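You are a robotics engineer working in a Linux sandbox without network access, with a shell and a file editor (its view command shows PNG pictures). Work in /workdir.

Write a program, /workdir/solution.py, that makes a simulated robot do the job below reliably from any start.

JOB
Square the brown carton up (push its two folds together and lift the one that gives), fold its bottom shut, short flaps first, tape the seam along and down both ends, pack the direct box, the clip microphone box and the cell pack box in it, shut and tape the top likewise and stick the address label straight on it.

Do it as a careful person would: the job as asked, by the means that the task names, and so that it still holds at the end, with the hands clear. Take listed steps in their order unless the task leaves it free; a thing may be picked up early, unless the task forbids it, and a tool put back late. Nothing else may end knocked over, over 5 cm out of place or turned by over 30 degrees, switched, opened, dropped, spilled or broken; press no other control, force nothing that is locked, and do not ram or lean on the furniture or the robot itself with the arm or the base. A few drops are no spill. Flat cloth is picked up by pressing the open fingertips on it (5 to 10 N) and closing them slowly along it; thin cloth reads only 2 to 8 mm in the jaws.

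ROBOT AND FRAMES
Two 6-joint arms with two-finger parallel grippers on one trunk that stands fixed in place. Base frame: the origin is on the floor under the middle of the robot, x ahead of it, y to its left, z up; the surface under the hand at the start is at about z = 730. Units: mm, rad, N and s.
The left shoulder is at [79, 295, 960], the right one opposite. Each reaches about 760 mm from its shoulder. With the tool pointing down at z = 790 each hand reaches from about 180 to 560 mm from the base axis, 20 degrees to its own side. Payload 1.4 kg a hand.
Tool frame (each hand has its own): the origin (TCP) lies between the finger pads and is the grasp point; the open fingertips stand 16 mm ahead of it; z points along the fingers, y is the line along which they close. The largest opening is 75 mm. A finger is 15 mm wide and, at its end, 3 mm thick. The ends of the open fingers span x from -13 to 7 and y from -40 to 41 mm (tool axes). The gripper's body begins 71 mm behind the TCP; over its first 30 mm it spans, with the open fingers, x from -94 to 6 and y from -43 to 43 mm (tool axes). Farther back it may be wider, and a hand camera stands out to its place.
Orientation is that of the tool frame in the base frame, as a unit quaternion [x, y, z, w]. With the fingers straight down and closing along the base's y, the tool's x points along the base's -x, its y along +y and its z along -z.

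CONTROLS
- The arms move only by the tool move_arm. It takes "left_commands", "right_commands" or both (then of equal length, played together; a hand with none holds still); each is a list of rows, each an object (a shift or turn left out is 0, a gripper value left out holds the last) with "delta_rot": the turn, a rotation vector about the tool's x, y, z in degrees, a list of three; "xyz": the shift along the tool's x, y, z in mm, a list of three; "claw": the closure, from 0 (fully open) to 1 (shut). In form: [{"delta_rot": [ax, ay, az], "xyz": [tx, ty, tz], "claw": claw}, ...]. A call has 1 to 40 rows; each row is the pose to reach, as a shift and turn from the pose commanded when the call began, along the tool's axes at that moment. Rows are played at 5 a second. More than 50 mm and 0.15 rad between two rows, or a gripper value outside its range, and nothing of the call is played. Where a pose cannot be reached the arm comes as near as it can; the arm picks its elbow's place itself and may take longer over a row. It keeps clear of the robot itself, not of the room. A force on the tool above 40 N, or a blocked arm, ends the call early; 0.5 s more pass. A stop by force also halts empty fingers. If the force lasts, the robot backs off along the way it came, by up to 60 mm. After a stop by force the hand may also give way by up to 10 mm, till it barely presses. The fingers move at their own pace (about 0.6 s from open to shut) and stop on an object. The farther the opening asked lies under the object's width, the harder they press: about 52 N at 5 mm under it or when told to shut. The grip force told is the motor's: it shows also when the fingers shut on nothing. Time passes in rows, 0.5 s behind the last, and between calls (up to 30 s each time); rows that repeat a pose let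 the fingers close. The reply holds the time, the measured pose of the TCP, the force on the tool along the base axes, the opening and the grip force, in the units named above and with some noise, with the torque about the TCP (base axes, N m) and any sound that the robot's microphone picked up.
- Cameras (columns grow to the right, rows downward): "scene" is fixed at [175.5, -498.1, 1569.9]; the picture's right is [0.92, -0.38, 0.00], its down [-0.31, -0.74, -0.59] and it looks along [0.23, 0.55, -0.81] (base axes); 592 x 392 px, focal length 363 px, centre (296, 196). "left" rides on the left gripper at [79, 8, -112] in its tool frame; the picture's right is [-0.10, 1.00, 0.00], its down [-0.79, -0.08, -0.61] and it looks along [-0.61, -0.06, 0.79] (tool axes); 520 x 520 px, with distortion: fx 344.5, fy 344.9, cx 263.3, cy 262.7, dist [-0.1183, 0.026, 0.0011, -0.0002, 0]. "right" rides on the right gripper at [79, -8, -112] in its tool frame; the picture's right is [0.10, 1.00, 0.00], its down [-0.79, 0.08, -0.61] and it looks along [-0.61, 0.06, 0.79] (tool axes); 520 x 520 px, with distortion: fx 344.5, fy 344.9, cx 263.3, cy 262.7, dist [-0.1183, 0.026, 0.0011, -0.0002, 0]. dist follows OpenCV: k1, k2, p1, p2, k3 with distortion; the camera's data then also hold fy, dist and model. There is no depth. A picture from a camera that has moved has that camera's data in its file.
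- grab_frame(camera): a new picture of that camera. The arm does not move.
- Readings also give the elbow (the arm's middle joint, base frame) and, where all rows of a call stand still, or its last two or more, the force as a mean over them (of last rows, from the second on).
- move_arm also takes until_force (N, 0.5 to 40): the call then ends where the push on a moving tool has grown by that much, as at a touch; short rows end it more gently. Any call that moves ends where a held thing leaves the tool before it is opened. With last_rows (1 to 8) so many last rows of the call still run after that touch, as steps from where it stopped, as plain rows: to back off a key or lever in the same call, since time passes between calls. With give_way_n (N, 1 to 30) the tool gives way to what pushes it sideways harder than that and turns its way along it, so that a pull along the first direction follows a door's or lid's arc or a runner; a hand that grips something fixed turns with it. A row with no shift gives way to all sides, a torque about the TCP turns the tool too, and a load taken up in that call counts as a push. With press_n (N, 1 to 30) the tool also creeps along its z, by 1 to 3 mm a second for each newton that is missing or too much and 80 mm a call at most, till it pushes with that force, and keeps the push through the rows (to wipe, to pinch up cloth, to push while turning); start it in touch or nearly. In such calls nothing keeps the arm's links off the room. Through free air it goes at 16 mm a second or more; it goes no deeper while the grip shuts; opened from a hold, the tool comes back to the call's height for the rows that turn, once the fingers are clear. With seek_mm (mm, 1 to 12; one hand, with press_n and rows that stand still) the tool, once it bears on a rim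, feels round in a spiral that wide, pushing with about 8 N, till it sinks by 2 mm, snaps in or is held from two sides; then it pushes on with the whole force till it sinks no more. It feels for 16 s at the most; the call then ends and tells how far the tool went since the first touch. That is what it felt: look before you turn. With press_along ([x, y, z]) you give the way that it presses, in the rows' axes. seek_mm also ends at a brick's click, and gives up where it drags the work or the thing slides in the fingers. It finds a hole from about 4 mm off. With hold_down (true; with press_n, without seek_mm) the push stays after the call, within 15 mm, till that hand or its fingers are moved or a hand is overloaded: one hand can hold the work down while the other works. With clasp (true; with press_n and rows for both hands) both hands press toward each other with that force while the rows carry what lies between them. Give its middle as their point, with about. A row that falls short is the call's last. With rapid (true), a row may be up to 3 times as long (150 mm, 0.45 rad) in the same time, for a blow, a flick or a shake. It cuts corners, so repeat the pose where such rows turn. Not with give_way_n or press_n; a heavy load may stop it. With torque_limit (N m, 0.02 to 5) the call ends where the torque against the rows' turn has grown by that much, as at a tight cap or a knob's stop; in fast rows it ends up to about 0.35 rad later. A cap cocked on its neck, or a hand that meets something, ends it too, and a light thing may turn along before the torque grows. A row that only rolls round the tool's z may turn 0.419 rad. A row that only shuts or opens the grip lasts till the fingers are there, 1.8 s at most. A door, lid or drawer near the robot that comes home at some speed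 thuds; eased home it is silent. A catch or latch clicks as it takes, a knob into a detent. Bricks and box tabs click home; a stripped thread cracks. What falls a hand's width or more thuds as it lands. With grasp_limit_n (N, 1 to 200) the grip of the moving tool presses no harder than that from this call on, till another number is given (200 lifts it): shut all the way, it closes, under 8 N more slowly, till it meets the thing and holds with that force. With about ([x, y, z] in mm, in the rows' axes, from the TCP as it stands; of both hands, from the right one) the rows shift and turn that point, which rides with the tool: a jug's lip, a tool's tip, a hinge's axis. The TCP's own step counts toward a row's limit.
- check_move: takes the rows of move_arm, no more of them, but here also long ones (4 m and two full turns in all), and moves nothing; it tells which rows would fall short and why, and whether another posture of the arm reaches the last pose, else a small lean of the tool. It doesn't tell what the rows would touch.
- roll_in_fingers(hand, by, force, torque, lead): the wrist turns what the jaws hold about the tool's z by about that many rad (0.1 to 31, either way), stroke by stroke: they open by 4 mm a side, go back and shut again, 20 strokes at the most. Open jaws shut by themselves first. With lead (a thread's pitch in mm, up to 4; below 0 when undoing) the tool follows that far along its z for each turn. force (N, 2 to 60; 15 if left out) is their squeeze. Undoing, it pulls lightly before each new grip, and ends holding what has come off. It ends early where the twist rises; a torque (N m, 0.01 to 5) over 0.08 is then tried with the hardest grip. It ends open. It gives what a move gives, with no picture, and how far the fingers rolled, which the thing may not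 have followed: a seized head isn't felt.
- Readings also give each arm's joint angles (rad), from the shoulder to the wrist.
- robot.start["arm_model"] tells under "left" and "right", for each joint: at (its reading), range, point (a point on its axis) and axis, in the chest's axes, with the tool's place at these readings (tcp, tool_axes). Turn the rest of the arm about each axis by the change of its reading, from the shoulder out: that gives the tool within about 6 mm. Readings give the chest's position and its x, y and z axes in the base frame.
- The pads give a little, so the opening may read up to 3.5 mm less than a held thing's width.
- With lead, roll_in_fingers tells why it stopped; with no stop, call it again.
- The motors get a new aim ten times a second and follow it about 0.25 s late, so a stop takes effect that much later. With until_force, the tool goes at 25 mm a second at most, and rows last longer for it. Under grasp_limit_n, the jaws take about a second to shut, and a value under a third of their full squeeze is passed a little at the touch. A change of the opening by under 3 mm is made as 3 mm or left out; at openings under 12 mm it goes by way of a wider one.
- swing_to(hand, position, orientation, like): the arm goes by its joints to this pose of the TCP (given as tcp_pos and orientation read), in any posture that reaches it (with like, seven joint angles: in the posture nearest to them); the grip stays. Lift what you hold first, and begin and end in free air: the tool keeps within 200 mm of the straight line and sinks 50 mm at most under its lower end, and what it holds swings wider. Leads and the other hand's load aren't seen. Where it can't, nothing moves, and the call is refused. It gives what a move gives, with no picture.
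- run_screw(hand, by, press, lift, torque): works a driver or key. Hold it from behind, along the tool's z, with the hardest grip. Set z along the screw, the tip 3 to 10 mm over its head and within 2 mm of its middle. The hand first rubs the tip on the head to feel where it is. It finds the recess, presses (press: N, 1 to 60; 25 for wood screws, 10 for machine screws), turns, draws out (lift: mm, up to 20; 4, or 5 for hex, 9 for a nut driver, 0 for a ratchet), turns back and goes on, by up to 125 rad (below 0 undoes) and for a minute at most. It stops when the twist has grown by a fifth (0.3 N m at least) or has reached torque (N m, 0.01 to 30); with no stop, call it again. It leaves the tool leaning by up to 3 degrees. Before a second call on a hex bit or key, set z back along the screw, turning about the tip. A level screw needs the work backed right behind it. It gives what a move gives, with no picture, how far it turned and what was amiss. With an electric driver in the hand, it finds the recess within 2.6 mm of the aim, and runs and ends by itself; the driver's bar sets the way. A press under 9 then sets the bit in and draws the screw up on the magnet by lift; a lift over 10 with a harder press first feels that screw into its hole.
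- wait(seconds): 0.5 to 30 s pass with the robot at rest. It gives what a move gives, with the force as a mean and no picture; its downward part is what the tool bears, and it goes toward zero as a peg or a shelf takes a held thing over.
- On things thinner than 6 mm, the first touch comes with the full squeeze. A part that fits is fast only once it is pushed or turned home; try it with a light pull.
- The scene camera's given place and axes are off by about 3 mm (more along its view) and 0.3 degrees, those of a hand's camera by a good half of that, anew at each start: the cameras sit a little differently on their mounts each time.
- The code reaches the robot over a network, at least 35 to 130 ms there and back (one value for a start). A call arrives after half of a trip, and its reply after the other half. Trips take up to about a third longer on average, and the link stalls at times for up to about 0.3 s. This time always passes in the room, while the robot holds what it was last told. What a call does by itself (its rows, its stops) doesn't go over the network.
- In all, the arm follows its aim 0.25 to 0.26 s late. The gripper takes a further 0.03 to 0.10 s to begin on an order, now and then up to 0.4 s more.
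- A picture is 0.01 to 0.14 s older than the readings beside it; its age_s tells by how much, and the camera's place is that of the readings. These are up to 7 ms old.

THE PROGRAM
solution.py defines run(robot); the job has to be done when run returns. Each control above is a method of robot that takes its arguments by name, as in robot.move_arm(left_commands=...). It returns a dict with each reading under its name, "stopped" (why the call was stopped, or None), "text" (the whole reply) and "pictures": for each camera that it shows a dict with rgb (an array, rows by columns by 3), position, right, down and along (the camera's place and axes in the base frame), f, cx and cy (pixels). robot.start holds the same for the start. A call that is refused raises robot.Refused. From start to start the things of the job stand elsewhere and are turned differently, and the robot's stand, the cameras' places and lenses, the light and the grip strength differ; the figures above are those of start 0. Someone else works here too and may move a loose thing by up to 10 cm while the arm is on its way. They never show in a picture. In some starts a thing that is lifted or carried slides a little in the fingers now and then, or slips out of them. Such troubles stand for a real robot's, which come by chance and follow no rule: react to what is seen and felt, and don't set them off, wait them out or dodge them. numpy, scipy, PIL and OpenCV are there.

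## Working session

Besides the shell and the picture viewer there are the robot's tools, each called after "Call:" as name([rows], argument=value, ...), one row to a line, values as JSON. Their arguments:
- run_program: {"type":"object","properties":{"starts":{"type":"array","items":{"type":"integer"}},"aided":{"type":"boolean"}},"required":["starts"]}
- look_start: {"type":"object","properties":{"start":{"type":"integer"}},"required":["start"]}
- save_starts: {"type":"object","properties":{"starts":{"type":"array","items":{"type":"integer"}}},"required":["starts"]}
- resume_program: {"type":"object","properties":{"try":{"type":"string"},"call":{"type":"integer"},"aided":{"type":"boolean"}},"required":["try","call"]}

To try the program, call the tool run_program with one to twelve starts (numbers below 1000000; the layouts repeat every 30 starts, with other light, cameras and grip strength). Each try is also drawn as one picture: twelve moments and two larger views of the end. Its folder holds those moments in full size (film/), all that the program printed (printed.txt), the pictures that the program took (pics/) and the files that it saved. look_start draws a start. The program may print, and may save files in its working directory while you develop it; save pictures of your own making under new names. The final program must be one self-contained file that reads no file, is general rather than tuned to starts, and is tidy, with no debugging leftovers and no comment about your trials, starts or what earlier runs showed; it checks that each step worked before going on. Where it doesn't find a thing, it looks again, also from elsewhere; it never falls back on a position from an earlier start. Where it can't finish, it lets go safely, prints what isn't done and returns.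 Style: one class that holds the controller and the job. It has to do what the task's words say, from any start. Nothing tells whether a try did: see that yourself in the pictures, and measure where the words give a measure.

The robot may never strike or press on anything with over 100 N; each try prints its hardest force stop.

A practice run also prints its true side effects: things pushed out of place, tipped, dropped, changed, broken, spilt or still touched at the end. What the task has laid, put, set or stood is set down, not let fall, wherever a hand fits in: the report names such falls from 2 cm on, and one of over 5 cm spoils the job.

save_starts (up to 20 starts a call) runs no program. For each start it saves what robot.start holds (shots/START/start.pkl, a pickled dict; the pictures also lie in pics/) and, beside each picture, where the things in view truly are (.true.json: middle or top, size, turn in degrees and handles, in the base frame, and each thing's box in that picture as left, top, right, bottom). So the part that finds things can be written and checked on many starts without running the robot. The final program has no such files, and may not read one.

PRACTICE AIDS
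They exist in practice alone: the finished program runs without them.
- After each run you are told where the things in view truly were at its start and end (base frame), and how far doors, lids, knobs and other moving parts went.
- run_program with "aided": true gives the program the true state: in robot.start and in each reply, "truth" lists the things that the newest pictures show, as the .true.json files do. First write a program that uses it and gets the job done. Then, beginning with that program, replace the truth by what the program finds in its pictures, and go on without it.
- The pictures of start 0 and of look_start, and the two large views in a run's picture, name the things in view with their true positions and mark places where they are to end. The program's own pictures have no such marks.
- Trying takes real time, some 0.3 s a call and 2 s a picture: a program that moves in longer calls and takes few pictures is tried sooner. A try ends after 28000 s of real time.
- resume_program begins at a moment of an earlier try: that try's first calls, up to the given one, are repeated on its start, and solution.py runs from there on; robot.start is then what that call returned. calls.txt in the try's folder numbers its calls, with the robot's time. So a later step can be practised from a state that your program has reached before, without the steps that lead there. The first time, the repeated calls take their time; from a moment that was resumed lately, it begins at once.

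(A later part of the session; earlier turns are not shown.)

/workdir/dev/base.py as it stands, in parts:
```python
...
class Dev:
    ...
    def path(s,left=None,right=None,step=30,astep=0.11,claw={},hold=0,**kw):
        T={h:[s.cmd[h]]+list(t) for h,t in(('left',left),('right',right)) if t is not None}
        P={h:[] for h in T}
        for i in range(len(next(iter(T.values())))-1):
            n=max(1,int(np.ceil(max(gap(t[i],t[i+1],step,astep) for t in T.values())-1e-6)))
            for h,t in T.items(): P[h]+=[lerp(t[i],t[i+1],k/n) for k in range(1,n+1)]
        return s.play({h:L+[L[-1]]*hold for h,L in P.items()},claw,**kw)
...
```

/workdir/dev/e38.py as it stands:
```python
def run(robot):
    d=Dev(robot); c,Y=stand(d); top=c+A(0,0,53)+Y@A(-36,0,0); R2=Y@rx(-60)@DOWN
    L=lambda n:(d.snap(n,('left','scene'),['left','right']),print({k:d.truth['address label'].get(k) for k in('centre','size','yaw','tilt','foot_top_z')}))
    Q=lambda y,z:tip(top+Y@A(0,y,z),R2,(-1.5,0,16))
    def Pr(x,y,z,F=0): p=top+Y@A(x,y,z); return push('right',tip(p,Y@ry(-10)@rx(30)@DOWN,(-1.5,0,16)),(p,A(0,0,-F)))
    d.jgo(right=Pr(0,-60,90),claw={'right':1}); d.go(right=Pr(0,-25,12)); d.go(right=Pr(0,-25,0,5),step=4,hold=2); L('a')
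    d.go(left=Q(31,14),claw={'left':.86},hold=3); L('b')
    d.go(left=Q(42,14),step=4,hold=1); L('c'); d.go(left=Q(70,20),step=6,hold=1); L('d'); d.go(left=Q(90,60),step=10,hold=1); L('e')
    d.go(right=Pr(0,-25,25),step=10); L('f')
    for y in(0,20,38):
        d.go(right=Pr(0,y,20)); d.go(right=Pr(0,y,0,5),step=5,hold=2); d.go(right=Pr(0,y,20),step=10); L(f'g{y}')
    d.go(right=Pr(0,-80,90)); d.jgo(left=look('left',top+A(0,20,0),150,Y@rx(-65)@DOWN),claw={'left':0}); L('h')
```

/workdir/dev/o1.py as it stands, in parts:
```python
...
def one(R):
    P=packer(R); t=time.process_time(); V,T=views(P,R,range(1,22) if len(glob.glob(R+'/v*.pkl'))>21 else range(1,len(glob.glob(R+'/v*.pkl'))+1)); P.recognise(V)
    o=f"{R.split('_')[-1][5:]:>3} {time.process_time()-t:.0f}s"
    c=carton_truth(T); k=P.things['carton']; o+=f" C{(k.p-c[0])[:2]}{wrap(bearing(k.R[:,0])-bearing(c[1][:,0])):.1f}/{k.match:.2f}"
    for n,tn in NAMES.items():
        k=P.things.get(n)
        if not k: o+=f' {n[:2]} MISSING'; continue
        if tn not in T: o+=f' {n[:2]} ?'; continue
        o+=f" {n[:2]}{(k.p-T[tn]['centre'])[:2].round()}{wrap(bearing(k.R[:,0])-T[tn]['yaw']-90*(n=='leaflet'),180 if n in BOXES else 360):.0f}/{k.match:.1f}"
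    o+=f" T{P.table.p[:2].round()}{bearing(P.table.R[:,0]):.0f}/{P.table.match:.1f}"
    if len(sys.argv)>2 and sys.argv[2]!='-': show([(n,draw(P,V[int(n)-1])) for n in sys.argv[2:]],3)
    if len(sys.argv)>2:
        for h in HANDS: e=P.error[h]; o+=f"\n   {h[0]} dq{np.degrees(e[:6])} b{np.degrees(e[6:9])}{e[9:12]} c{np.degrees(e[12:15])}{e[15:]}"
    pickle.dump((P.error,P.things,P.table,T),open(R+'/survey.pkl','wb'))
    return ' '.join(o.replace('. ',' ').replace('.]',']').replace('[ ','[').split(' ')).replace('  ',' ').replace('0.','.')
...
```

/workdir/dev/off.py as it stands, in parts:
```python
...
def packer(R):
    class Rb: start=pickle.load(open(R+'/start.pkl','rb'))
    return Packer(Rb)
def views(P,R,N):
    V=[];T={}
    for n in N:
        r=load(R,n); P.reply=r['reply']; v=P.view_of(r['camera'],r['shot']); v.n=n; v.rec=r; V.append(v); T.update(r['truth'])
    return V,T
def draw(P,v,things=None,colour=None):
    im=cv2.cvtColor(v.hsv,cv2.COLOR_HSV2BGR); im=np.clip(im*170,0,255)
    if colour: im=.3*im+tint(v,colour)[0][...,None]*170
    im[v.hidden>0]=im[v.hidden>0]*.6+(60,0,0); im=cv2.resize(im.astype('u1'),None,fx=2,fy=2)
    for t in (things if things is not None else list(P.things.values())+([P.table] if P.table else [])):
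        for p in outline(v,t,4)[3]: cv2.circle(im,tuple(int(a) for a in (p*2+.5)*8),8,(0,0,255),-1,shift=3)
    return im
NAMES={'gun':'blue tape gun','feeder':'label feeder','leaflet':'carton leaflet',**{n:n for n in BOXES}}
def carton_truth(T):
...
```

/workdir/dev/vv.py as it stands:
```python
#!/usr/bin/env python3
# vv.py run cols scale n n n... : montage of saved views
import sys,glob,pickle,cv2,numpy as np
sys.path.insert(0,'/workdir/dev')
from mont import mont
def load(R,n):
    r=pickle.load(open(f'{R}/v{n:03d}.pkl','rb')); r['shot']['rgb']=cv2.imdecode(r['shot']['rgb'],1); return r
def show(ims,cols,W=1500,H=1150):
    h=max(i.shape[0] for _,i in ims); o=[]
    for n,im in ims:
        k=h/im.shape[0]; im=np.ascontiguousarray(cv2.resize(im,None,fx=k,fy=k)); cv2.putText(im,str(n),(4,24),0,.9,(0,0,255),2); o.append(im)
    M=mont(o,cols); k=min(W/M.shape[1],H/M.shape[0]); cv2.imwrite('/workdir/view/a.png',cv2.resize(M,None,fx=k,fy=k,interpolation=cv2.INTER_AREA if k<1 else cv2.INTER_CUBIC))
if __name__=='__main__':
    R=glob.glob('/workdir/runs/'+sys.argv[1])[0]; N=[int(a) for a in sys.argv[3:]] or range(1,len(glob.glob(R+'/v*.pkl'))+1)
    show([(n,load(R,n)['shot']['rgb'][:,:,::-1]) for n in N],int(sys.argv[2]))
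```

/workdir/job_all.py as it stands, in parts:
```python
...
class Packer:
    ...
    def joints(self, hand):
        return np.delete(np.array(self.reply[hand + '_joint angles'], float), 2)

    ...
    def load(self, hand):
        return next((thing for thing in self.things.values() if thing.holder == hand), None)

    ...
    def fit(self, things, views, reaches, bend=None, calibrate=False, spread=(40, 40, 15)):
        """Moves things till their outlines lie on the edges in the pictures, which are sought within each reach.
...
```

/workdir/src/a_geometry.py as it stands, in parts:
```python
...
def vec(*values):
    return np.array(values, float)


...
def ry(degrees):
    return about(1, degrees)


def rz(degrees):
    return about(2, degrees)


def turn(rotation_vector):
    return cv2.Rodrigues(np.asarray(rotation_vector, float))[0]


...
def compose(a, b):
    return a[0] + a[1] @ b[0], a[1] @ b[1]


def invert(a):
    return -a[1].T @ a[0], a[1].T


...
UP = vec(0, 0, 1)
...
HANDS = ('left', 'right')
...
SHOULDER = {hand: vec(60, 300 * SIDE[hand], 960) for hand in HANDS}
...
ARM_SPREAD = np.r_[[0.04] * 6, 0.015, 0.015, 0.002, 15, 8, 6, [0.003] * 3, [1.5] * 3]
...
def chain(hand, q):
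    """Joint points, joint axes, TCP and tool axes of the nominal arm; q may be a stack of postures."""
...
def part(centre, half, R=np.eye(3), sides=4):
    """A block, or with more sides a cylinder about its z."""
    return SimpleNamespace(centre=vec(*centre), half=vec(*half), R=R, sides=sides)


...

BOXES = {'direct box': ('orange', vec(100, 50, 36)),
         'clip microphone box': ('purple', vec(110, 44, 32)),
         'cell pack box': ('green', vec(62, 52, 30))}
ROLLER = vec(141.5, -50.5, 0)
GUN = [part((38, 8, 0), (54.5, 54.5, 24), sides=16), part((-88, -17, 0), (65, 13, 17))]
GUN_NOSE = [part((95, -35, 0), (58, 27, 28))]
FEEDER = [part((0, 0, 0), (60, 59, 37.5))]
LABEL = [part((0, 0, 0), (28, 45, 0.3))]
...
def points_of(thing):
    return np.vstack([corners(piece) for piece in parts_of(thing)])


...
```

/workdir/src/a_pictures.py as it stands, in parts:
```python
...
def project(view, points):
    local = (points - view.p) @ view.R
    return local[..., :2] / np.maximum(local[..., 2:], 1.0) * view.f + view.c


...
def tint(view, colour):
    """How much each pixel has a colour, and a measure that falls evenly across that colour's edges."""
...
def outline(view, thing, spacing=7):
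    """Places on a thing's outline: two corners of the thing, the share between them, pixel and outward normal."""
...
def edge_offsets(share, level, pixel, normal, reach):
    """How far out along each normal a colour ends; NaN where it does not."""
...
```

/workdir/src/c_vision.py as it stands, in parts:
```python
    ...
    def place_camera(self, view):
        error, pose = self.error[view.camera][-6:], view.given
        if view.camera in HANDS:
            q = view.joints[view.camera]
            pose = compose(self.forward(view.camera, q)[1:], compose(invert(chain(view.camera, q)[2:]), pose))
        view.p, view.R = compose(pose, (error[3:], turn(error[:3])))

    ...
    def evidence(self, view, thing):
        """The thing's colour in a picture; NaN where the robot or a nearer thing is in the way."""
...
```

View /workdir/view/a.png

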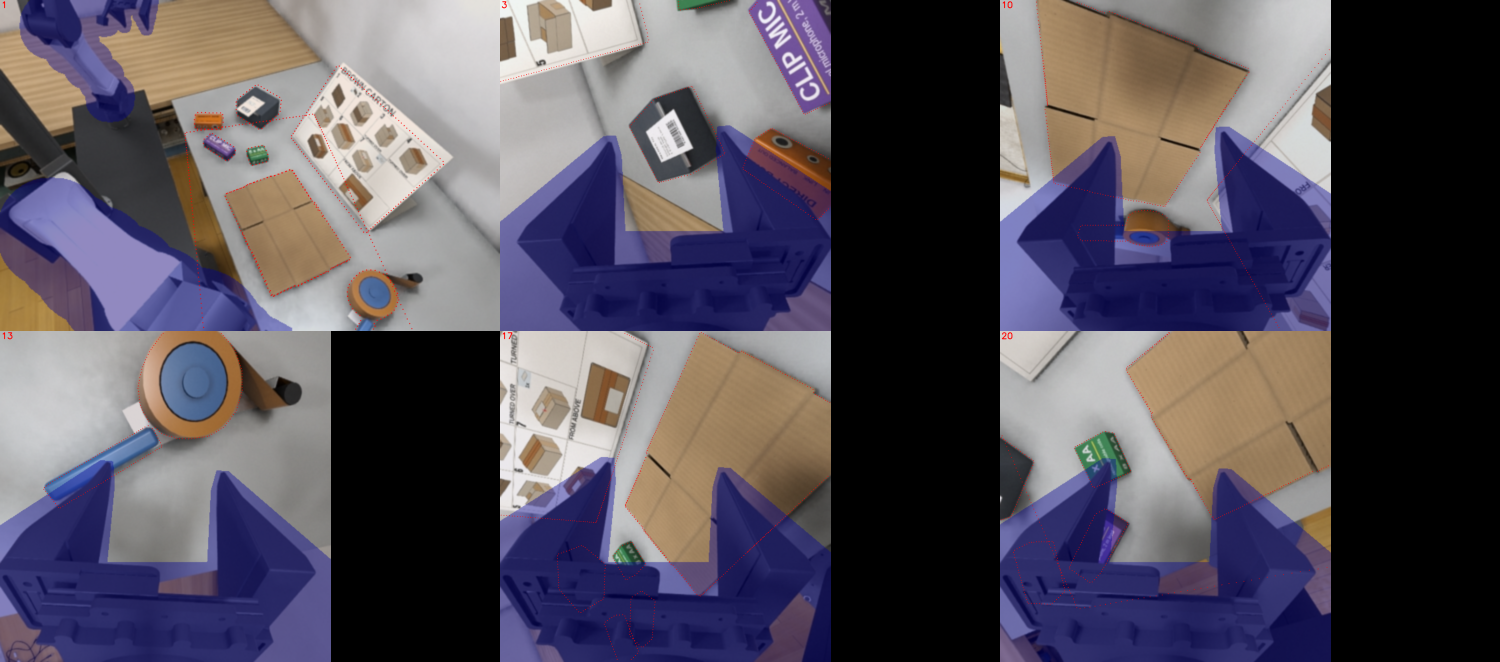

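```bash
cd /workdir && export OMP_NUM_THREADS=1 OPENBLAS_NUM_THREADS=1; cat > dev/o2.py <<'EOF'
from off import *
import off
S={};G=[];ims=[]
for R in sorted(glob.glob('/workdir/runs/068_*')):
    P=packer(R); P.error,P.things,P.table,T=pickle.load(open(R+'/survey.pkl','rb')); V,T=views(P,R,range(1,22))
    P.things['carton'].p,P.things['carton'].R,_=carton_truth(T)
    for n,tn in NAMES.items():
        if n!='leaflet': P.things[n].p=vec(*T[tn]['centre']); P.things[n].R=rz(T[tn]['yaw'])
    th=[P.things[n] for n in('carton',*BOXES)]
    P.fit(th,V,(24,12,6,4),calibrate=True,spread=(.4,.4,.3))
    print(R[-3:],P.things['carton'].p[2],[ (P.error[h][15:]) for h in HANDS],P.error['scene'][3:],T['blue tape gun']['size'],T['carton leaflet']['size'],T['carton leaflet'].get('foot_top_z'))
    for v in V:
        for t in P.things.values():
            if t.name=='leaflet': continue
            a,b,sh,px,n=outline(v,t,4)
            if not len(a): continue
            o=edge_offsets(P.evidence(v,t),tint(v,t.colour)[1],px,n,8); X=points_of(t); X=X[a]*(1-sh)+X[b]*sh; d=(X-v.p)@v.R[:,2]/v.f[0]; L=(X-t.p)@t.R
            for oo,dd,l,x in zip(o,d,L,X):
                if np.isfinite(oo):
                    if t.name=='carton': k=('carton','side' if abs(l[0])>165 else 'end' if abs(l[2])>112 else 'x','hi' if x[2]>736 else 'lo')
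                    elif t.name=='gun': k=('gun','roll' if l[0]>-18 else 'h-end' if l[0]<-152 else 'h%d%s'%((l[0]+160)//50,'+' if l[1]>-17 else '-'),'hi' if l[2]>0 else 'lo')
                    else: k=(t.name[:6],'hi' if l[2]>0 else 'lo')
                    S.setdefault(k+(v.camera=='scene',),[]).append((oo,oo*dd))
    for n,t in((13,'gun'),(12,'gun')):
        c=project(V[n-1],P.things[t].p).astype(int)*2; im=draw(P,V[n-1]); ims.append((n,im[0:600,max(0,min(c[0]-350,340)):][:,:700]))
for k in sorted(S):
    s=np.array(S[k])
    if not k[-1] or k[0]=='carton': print(k,len(s),'px %.2f mm %.1f iqr %.1f'%(*np.median(s,0),np.subtract(*np.percentile(s[:,0],[75,25]))))
show(ims[:4],2,1100,900)
EOF
python3 dev/o2.py
```

```text
rt0 736.5016755470782 [array([ 0.2,  0.7, -3.9]), array([ 1.7, -0.6, -3. ])] [ 2.7  0.8 -1.5] [307.0, 125.0, 58.0] [420.0, 193.0, 265.0] [730.0, 995.0]
t12 736.4867091038872 [array([-0. , -0. , -4.5]), array([ 1.4,  1.6, -1.4])] [ 0.  -0.4  0.8] [307.0, 125.0, 58.0] [420.0, 193.0, 265.0] [730.0, 995.0]
rt2 736.4928993666806 [array([ 1.7,  0.4, -0.7]), array([ 0. , -0.1, -1.7])] [ 0.1 -0.1 -0.9] [307.0, 125.0, 58.0] [420.0, 193.0, 265.0] [730.0, 995.0]
t22 736.5152241367631 [array([ 0.9,  1.1, -1.5]), array([-1.1,  2.4, -1.1])] [-0.3 -1.2  0.3] [307.0, 125.0, 58.0] [420.0, 193.0, 265.0] [730.0, 995.0]
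('carton', 'end', 'hi', False) 2898 px 0.06 mm 0.1 iqr 0.5
('carton', 'end', 'hi', True) 515 px 0.26 mm 0.7 iqr 0.5
('carton', 'end', 'lo', False) 1951 px -0.04 mm -0.0 iqr 1.2
('carton', 'end', 'lo', True) 448 px 0.05 mm 0.1 iqr 1.3
('carton', 'side', 'hi', False) 1973 px -0.31 mm -0.3 iqr 1.2
('carton', 'side', 'hi', True) 469 px -0.16 mm -0.4 iqr 0.7
('carton', 'side', 'lo', False) 1587 px -0.33 mm -0.3 iqr 1.5
('carton', 'side', 'lo', True) 344 px -0.13 mm -0.3 iqr 0.4
('carton', 'x', 'hi', False) 2 px 1.40 mm 2.2 iqr 0.4
('cell p', 'hi', False) 623 px -0.98 mm -1.2 iqr 2.2
('cell p', 'lo', False) 702 px -0.73 mm -1.0 iqr 1.7
('clip m', 'hi', False) 884 px -0.29 mm -0.3 iqr 1.7
('clip m', 'lo', False) 774 px -0.38 mm -0.4 iqr 1.3
('direct', 'hi', False) 618 px -1.77 mm -1.8 iqr 2.7
('direct', 'lo', False) 592 px -1.68 mm -1.7 iqr 3.0
('feeder', 'hi', False) 776 px -0.71 mm -1.0 iqr 2.3
('feeder', 'lo', False) 727 px -1.20 mm -1.7 iqr 3.4
('gun', 'h-end', 'hi', False) 34 px -4.32 mm -5.0 iqr 4.0
('gun', 'h-end', 'lo', False) 30 px -3.08 mm -4.6 iqr 3.8
('gun', 'h0+', 'lo', False) 93 px -2.95 mm -3.9 iqr 1.4
('gun', 'h0-', 'hi', False) 81 px -1.84 mm -2.6 iqr 4.1
('gun', 'h1+', 'lo', False) 135 px -2.89 mm -4.6 iqr 1.8
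('gun', 'h1-', 'hi', False) 133 px -1.81 mm -2.7 iqr 3.0
('gun', 'h2+', 'hi', False) 18 px -1.03 mm -1.5 iqr 3.1
('gun', 'h2+', 'lo', False) 127 px -1.71 mm -2.1 iqr 4.7
('gun', 'h2-', 'hi', False) 128 px -2.01 mm -2.9 iqr 2.8
('gun', 'h2-', 'lo', False) 10 px -1.61 mm -0.9 iqr 1.4
('gun', 'roll', 'hi', False) 600 px -1.86 mm -1.7 iqr 3.0
('gun', 'roll', 'lo', False) 453 px -1.10 mm -1.3 iqr 2.4
```

View /workdir/view/a.png

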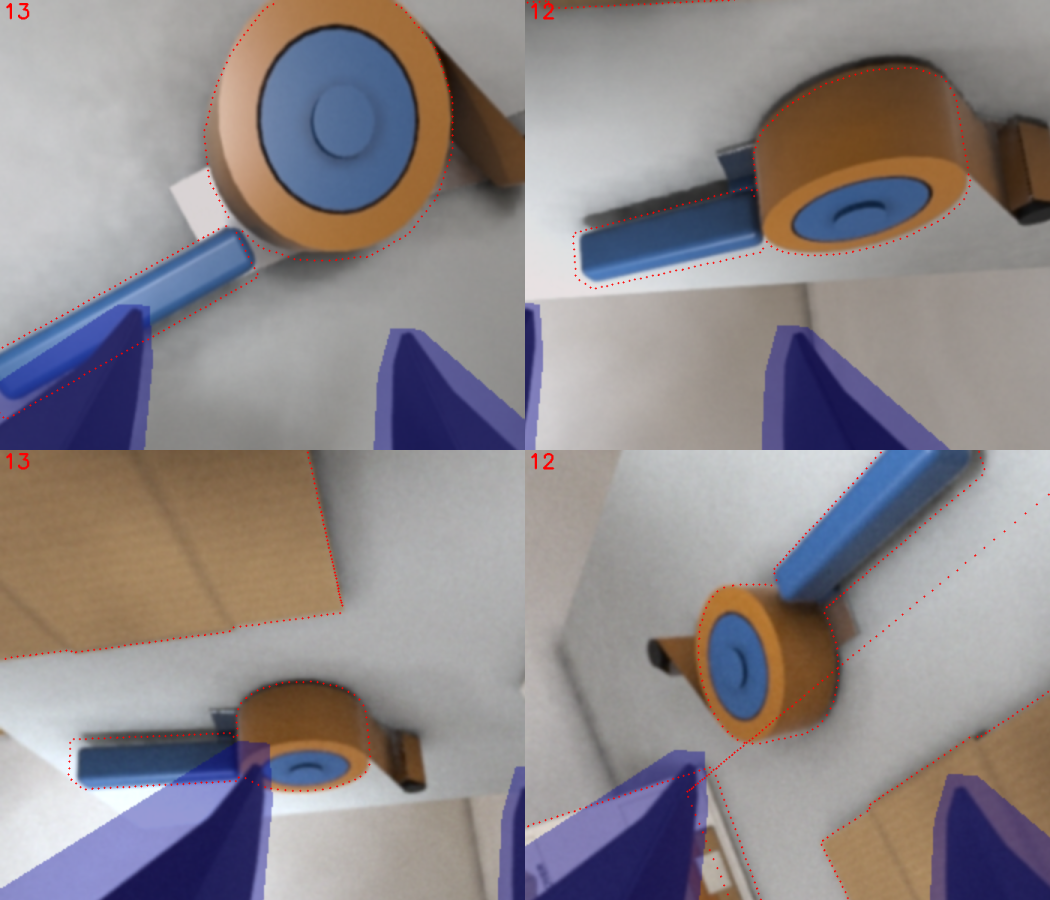

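```bash
cd /workdir && export OMP_NUM_THREADS=1 OPENBLAS_NUM_THREADS=1; cat > dev/o3.py <<'EOF'
from off import *
from scipy.optimize import least_squares
D=[]
def mk(n,x):
    if n=='gun': return [part((x[0],x[1],x[2]),(x[3],x[3],x[4]),sides=20),part(x[5:8],x[8:11],ry(90),sides=8)]
    if n=='feeder': return [part(x[:3],x[3:6])]
    return [part((0,0,0),x[:3])]
X={'gun':vec(38,8,0,53,24,-87,-17,0,18,14,63),'feeder':vec(0,0,0,60,59,37.5),**{n:BOXES[n][1]/2 for n in BOXES}}
for R in sorted(glob.glob('/workdir/runs/068_*')):
    P=packer(R); P.error,P.things,P.table,T=pickle.load(open(R+'/survey.pkl','rb')); V,T=views(P,R,range(1,22))
    P.things['carton'].p,P.things['carton'].R,_=carton_truth(T)
    for n,tn in NAMES.items():
        if n!='leaflet': P.things[n].p=vec(*T[tn]['centre']); P.things[n].R=rz(T[tn]['yaw'])
    D.append((P,V))
for it in range(3):
    for P,V in D:
        for n in X: P.things[n].parts=mk(n,X[n])
        P.fit([P.things[n] for n in ['carton']+list(X)*(it>0)],V,(12,6,4) if it==0 else (4,),calibrate=True,spread=(.3,.3,.2))
    print([P.error[h][17].round(1) for P,V in D for h in HANDS])
    for n in X:
        M=[]
        for P,V in D:
            t=P.things[n]
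            for v in V:
                a,b,sh,px,nn=outline(v,t,4)
                if not len(a) or v.camera=='scene': continue
                o=edge_offsets(P.evidence(v,t),tint(v,t.colour)[1],px,nn,8); g=np.isfinite(o); M.append((t,v,a[g],b[g],sh[g],(px+o[:,None]*nn)[g],nn[g]))
        def f(x):
            r=[]
            for t,v,a,b,sh,tg,nn in M:
                t.parts=mk(n,x); Q=points_of(t); r.append(((project(v,Q[a]*(1-sh)+Q[b]*sh)-tg)*nn).sum(1))
            return np.concatenate(r)
        s=least_squares(f,X[n],loss='cauchy',diff_step=None,max_nfev=15); X[n]=s.x
        if it==2: print(n,s.x,np.percentile(abs(s.fun),[50,75,90]))
ims=[]
for k,n,t in((0,4,'direct box'),(0,3,'direct box'),(2,3,'direct box'),(1,5,'feeder'),(0,3,'feeder'),(1,5,'cell pack box')):
    P,V=D[k]; c=project(V[n-1],P.things[t].p).astype(int)*2; im=draw(P,V[n-1]); ims.append((n,im[max(0,min(c[1]-200,640)):,max(0,min(c[0]-200,640)):][:400,:400]))
show(ims,3,1200,800)
EOF
python3 dev/o3.py
```

```text
[np.float64(-3.0), np.float64(-2.7), np.float64(-2.1), np.float64(0.4), np.float64(0.3), np.float64(-1.5), np.float64(-0.9), np.float64(-0.5)]
[np.float64(-3.2), np.float64(-3.8), np.float64(-3.9), np.float64(-0.6), np.float64(-0.7), np.float64(-1.9), np.float64(-1.3), np.float64(-1.1)]
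[np.float64(-4.5), np.float64(-4.1), np.float64(-4.0), np.float64(-0.8), np.float64(-0.8), np.float64(-2.0), np.float64(-1.3), np.float64(-1.5)]
gun [ 38.1   9.3  -0.9  52.6  24.  -86.4 -18.9  -0.5  17.5  14.8  62.5] [0.9 2.1 4.5]
feeder [-1.4  4.  -1.3 58.5 54.8 38.1] [0.7 1.7 4. ]
direct box [48.8 22.8 17.4] [0.9 2.7 4.7]
clip microphone box [53.8 21.8 15.5] [0.6 1.3 3.6]
cell pack box [30.3 25.4 14.1] [0.6 1.3 2.1]
```

View /workdir/view/a.png

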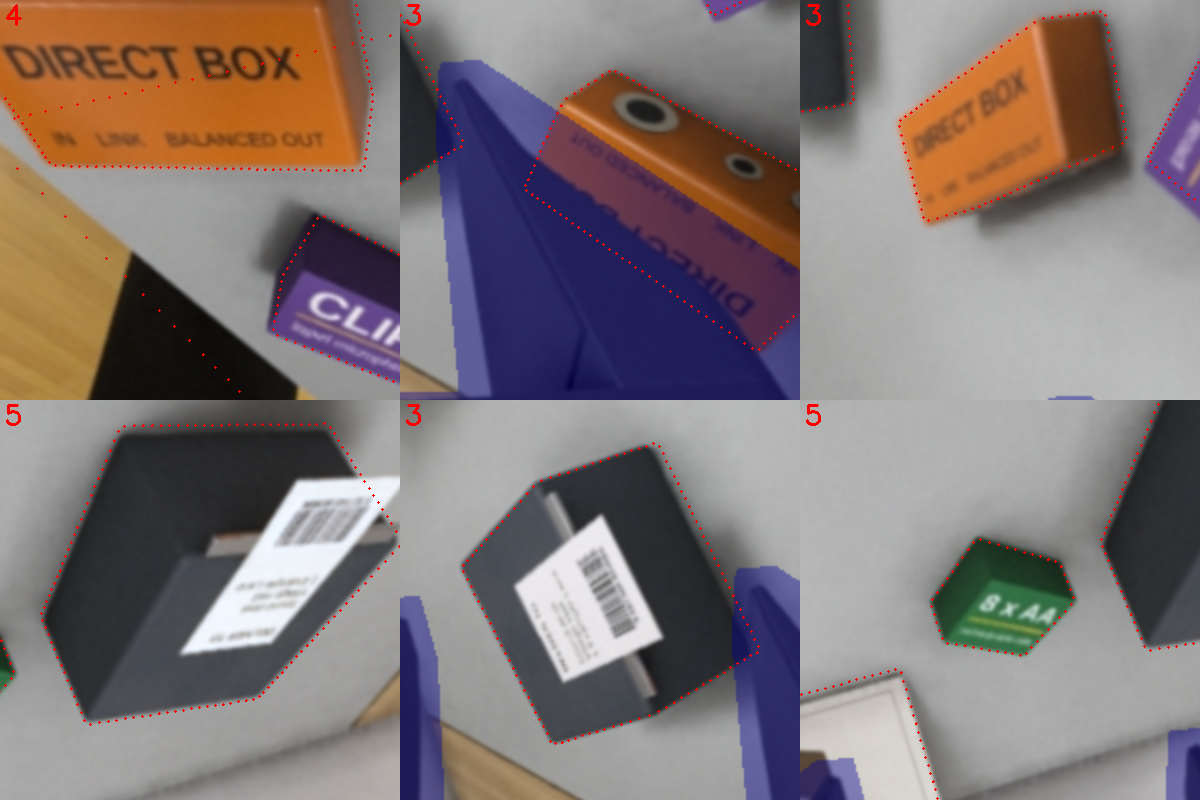

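```bash
cd /workdir && export OMP_NUM_THREADS=1 OPENBLAS_NUM_THREADS=1; python3 - <<'EOF'
s=open('src/a_geometry.py').read()
s=s.replace("""GUN = [part((38, 8, 0), (54.5, 54.5, 24), sides=16), part((-88, -17, 0), (65, 13, 17))]""","""GUN = [part((38, 9, -0.5), (53, 53, 24), sides=20), part((-86.5, -18.5, 0), (17.5, 14.5, 62.5), ry(90), sides=8)]""")
s=s.replace("FEEDER = [part((0, 0, 0), (60, 59, 37.5))]","FEEDER = [part((0, 4, -0.5), (59.5, 55, 37))]")
s=s.replace("vec(100, 50, 36)","vec(98, 47, 35)").replace("vec(110, 44, 32)","vec(109, 44, 32)").replace("vec(62, 52, 30)","vec(61, 51, 29)")
open('src/a_geometry.py','w').write(s)
EOF
cat > dev/o4.py <<'EOF'
from off import *
from scipy.optimize import least_squares
def tau(h,q):
    pts,ax,p,R=chain(h,q); m=[((pts[1]+pts[2])/2,.6,2),((pts[2]+pts[3])/2,.6,3),(pts[3],.4,3),(pts[4],.4,5),(p+R@vec(-30,0,-100),.9,6)]
    return np.array([sum(ax[j]@np.cross(c-pts[j],vec(0,0,-9.81*k)) for c,k,n in m if j<n) for j in range(6)])/1000
for R in sorted(glob.glob('/workdir/runs/068_*')):
    P=packer(R); P.error,P.things,P.table,T=pickle.load(open(R+'/survey.pkl','rb')); V,T=views(P,R,range(1,22))
    P.things['carton'].p,P.things['carton'].R,_=carton_truth(T); P.things['gun'].parts=GUN; P.things['feeder'].parts=FEEDER
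    for n in BOXES: P.things[n].parts=[part((0,0,0),BOXES[n][1]/2)]
    for n,tn in NAMES.items():
        if n!='leaflet': P.things[n].p=vec(*T[tn]['centre']); P.things[n].R=rz(T[tn]['yaw'])
    th=[t for t in P.things.values() if t.name!='leaflet']
    P.fit(th,V,(12,6,4),calibrate=True,spread=(.3,.3,.2))
    for h in HANDS:
        M=[]
        for v in V:
            if v.camera!=h: continue
            L=[]
            for t in th:
                a,b,sh,px,nn=outline(v,t,8)
                if not len(a): continue
                o=edge_offsets(P.evidence(v,t),tint(v,t.colour)[1],px,nn,8); g=np.isfinite(o); Q=points_of(t); L.append(np.c_[(Q[a]*(1-sh)+Q[b]*sh),px+o[:,None]*nn,nn][g])
            L=np.vstack(L); M.append((v,L,tau(h,v.joints[h]),v.f.copy()))
        o=R[-3:]+' '+h[0]; e0=P.error[h].copy()
        for mode in('base','flex','play','both','f','perview'):
            def f(x):
                r=[]
                for i,(v,L,t,f0) in enumerate(M):
                    e=x[:18]*ARM_SPREAD; y=x[18:]
                    if mode in('flex','both'): e[:6]+=t*y[:6]*vec(.003,.003,.003,.01,.01,.01)
                    if mode in('play','both'): e[:6]+=np.tanh(t/.05)*y[6:12]*.005
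                    if mode=='perview': e[12:15]+=y[3*i:3*i+3]*.01
                    v.f=f0*(1+.01*y[0]*(mode=='f'))
                    P.error[h]=e; P.place_camera(v); d=((project(v,L[:,:3])-L[:,3:5])*L[:,5:]).sum(1); r.append(d)
                return np.r_[np.concatenate(r),x*2]
            s=least_squares(f,np.r_[e0/ARM_SPREAD,np.zeros(27 if mode=='perview' else 12)],loss='soft_l1',max_nfev=8)
            o+=f" {mode} {s.cost/len(s.fun):.3f} z{s.x[17]*1.5:.1f}"+(f" {s.x[18:24]}" if mode=='flex' else f" {s.x[24:30]}" if mode=='play' else f" {s.x[18]:.1f}" if mode=='f' else '')
        print(o.replace('  ',' ').replace('0.','.')); P.error[h]=e0
EOF
python3 dev/o4.py
```

```text
rt0 l base .750 z-6.7 flex .488 z-5.3 [-.  .7 1.  .5 .2 -.9] play .637 z-4.7 [. . . 1.3 .8 .6] both .473 z-5.0 f .745 z-5.2 -.6 perview .368 z-5.4
rt0 r base .631 z-5.1 flex .592 z-5.8 [-.  .3 .2 .3 .1 .5] play .603 z-4.6 [-.  . -.  .3 .7 .2] both .565 z-5.5 f .630 z-5.0 -.1 perview .495 z-6.4
t12 l base .593 z-5.5 flex .477 z-4.5 [-.  .6 .5 .3 .5 3.7] play .559 z-4.6 [-.  . -.  .6 .5 1.1] both .451 z-3.9 f .592 z-4.7 -.3 perview .382 z-3.7
t12 r base .547 z-1.7 flex .505 z-.6 [ .  .1 -1.2 .9 .8 4.5] play .523 z-1.5 [-.  .  .  .2 -.1 1. ] both .472 z.0 f .547 z-1.4 -.1 perview .357 z.3
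rt2 l base .479 z-2.8 flex .411 z-1.1 [-.  .5 .2 .6 1. -.2] play .459 z-1.6 [-.  . -.  .7 .4 .5] both .404 z-.9 f .478 z-2.4 -.2 perview .334 z-2.5
rt2 r base .575 z-3.3 flex .555 z-3.8 [-.  .2 1. -.1 -.4 1.9] play .570 z-3.2 [-.  .  .  . -.  .5] both .537 z-4.0 f .573 z-2.3 -.4 perview .441 z-2.8
t22 l base .669 z-6.0 flex .529 z-3.2 [ .  .8 -.2 .9 1.9 .6] play .613 z-5.3 [-.  .  .  .1 .2 2.7] both .519 z-3.6 f .668 z-5.0 -.3 perview .312 z-1.5
t22 r base .389 z-1.3 flex .337 z.1 [-.  .1 -.1 .5 .2 3.5] play .324 z-.7 [ .  .  .  .4 -.5 .6] both .297 z.9 f .377 z1.5 -1.0 perview .265 z1.3
```

```bash
cd /workdir && export OMP_NUM_THREADS=1 OPENBLAS_NUM_THREADS=1; cat > dev/o5.py <<'EOF'
from off import *
from scipy.optimize import least_squares
import os
D=[]
if not os.path.exists('/workdir/dev/edges.pkl') or len(sys.argv)>1:
  for R in sorted(glob.glob('/workdir/runs/'+(sys.argv[1] if len(sys.argv)>1 else '068_*'))):
    P=packer(R); P.error,P.things,P.table,T=pickle.load(open(R+'/survey.pkl','rb')); V,T=views(P,R,range(1,min(22,1+len(glob.glob(R+'/v*.pkl')))))
    P.things['carton'].p,P.things['carton'].R,_=carton_truth(T); P.things['gun'].parts=GUN; P.things['feeder'].parts=FEEDER
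    for n in BOXES: P.things[n].parts=[part((0,0,0),BOXES[n][1]/2)]
    for n,tn in NAMES.items():
        if n!='leaflet': P.things[n].p=vec(*T[tn]['centre']); P.things[n].R=rz(T[tn]['yaw'])
    th=[t for t in P.things.values() if t.name!='leaflet']
    P.fit(th,V,(12,6,4),calibrate=True,spread=(.3,.3,.2))
    for h in HANDS:
        M=[]
        for v in V:
            if v.camera!=h: continue
            L=[]
            for t in th:
                a,b,sh,px,nn=outline(v,t,8)
                if not len(a): continue
                o=edge_offsets(P.evidence(v,t),tint(v,t.colour)[1],px,nn,8); g=np.isfinite(o); Q=points_of(t); L.append(np.c_[(Q[a]*(1-sh)+Q[b]*sh),px+o[:,None]*nn,nn][g])
            M.append((v.joints[h],v.given,v.f,v.c,np.vstack(L)))
        D.append((h,P.error[h][:18],M))
  pickle.dump(D,open('/workdir/dev/edges.pkl','wb'))
D=pickle.load(open('/workdir/dev/edges.pkl','rb'))
def tau(h,q,cx,cz):
    pts,ax,p,R=chain(h,q); m=[(pts[:,2],.6,2),(pts[:,3],.7,3),(pts[:,4],.4,5),(p+R@vec(cx,0,cz),.9,6)]
    return np.stack([sum((ax[:,j]*np.cross(c-pts[:,j],vec(0,0,-9.81*k))).sum(1) for c,k,n in m if j<n) for j in range(6)],1)/1000
def res(k,e,g,mode):
    h,_,M=D[k]; q=np.array([m[0] for m in M]); t=tau(h,q,-30+g[10]*10,-100+g[11]*10)
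    dq=e[:6]+t*np.r_[0,g[:5]]*.001*('f' in mode)+np.tanh(t/(.05 if 'w' not in mode else .2))*np.r_[0,0,0,g[5:8]]*.001*('p' in mode)
    _,_,p,R=chain(h,q+dq); _,_,p0,R0=chain(h,q); B=SHOULDER[h]-40*UP; Rb=turn(e[6:9]); r=[]
    for i,(_,gv,f,c,L) in enumerate(M):
        a=compose(compose((Rb@(p[i]-B)+B+e[9:12],Rb@R[i]),compose(invert((p0[i],R0[i])),gv)),(e[15:18],turn(e[12:15])))
        r.append(((project(SimpleNamespace(p=a[0],R=a[1],f=f,c=c),L[:,:3])-L[:,3:5])*L[:,5:]).sum(1)+g[8]*.1)
    return np.concatenate(r)
SP=ARM_SPREAD[:18].copy(); SP[17]=2.5
from scipy.sparse import lil_matrix
for mode in('','f','fp','fpw'):
    def f(x): return np.concatenate([np.r_[res(k,x[12+18*k:30+18*k]*SP,x[:12],mode),2*x[12+18*k:30+18*k]] for k in range(len(D))]+[x[:12]*.1])
    n=[sum(len(m[4]) for m in d[2])+18 for d in D]; S=lil_matrix((sum(n)+12,12+18*len(D))); S[:,:12]=1
    for k in range(len(D)): S[sum(n[:k]):sum(n[:k+1]),12+18*k:30+18*k]=1
    x=np.r_[np.zeros(12),np.concatenate([d[1]/SP for d in D])]
    from scipy.optimize._numdiff import approx_derivative
    for it in range(5):
        r=f(x); J=approx_derivative(f,x,method='2-point',abs_step=1e-3,sparsity=S).toarray(); w=1/(1+r*r)
        i=0
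        for m in n: w[i+m-18:i+m]=1; i+=m
        w[-12:]=1; x-=np.linalg.solve((J.T*w)@J,(J.T*w)@r)
    E=x[12:].reshape(-1,18)*SP
    print(mode,'cost %.3f'%np.log1p(r*r).mean(),np.percentile(abs(r),[50,75,90]),'flex',x[:5],'play',x[5:8],'bias',x[8]*.1,'com',x[10:12]); print('  cam z',E[:,17],'\n  mean',np.degrees(E.mean(0)[:9]),E.mean(0)[9:12],'\n  sd',np.degrees(E.std(0)[:9]),E.std(0)[9:12],np.degrees(E.std(0)[12:15]),E.std(0)[15:])
EOF
python3 dev/o5.py
```

```text
 cost 0.672 [0.6 1.2 2.4] flex [0. 0. 0. 0. 0.] play [0. 0. 0.] bias -0.32452006644637754 com [0. 0.]
  cam z [-5.5 -4.8 -5.2 -1.  -1.6 -2.4 -3.6 -1.4] 
  mean [ 0.1  1.  -0.  -1.6  0.3  1.5 -0.  -0.5 -0. ] [-4.4  0.7  0.5] 
  sd [0.5 0.3 0.6 2.7 1.2 1.5 0.1 0.4 0. ] [12.9  3.2  3.3] [0.1 0.1 0. ] [1.1 1.3 1.7]
f cost 0.589 [0.5 1.1 2. ] flex [1.3 2.  3.7 3.9 8.6] play [0. 0. 0.] bias -0.41722016663155403 com [2.5 2.8]
  cam z [-4.6 -5.2 -3.5 -0.9  0.1 -3.7 -2.2  0.3] 
  mean [ 0.1 -0.3 -0.3 -1.5  0.3  1.3  0.1 -0.4 -0. ] [-3.4 -0.2 -0.6] 
  sd [0.4 0.4 0.6 2.9 1.2 1.5 0.2 0.4 0. ] [13.2  3.   2.9] [0.  0.1 0. ] [1.1 1.2 2. ]
fp cost 0.599 [0.6 1.1 2. ] flex [ 1.3  0.7  2.2  1.2 17.3] play [ 1.8  2.2 -1.3] bias -0.3974992534824838 com [1.9 8.2]
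  cam z [-4.4 -4.9 -2.9 -0.5  0.5 -3.4 -1.2  1.1] 
  mean [ 0.  -0.2  0.1 -1.4  0.3  1.3  0.  -0.5 -0. ] [-3.3 -0.2 -0.5] 
  sd [0.4 0.5 0.6 2.8 1.2 1.5 0.1 0.5 0. ] [13.   2.8  2.4] [0.1 0.1 0. ] [1.  1.1 2.1]
fpw cost 0.587 [0.5 1.1 2. ] flex [ 1.3  0.2  1.6  1.2 19.7] play [ 2.4  2.2 -3.2] bias -0.40814963829257594 com [ 2.7 15.9]
  cam z [-4.4 -4.8 -3.1 -0.5  0.3 -3.3 -1.3  1. ] 
  mean [ 0.  -0.3  0.2 -1.4  0.3  1.3  0.  -0.5 -0. ] [-3.5 -0.3 -0.6] 
  sd [0.4 0.4 0.6 2.9 1.2 1.5 0.1 0.4 0. ] [12.9  2.8  2.4] [0.  0.1 0. ] [1. 1. 2.]
```

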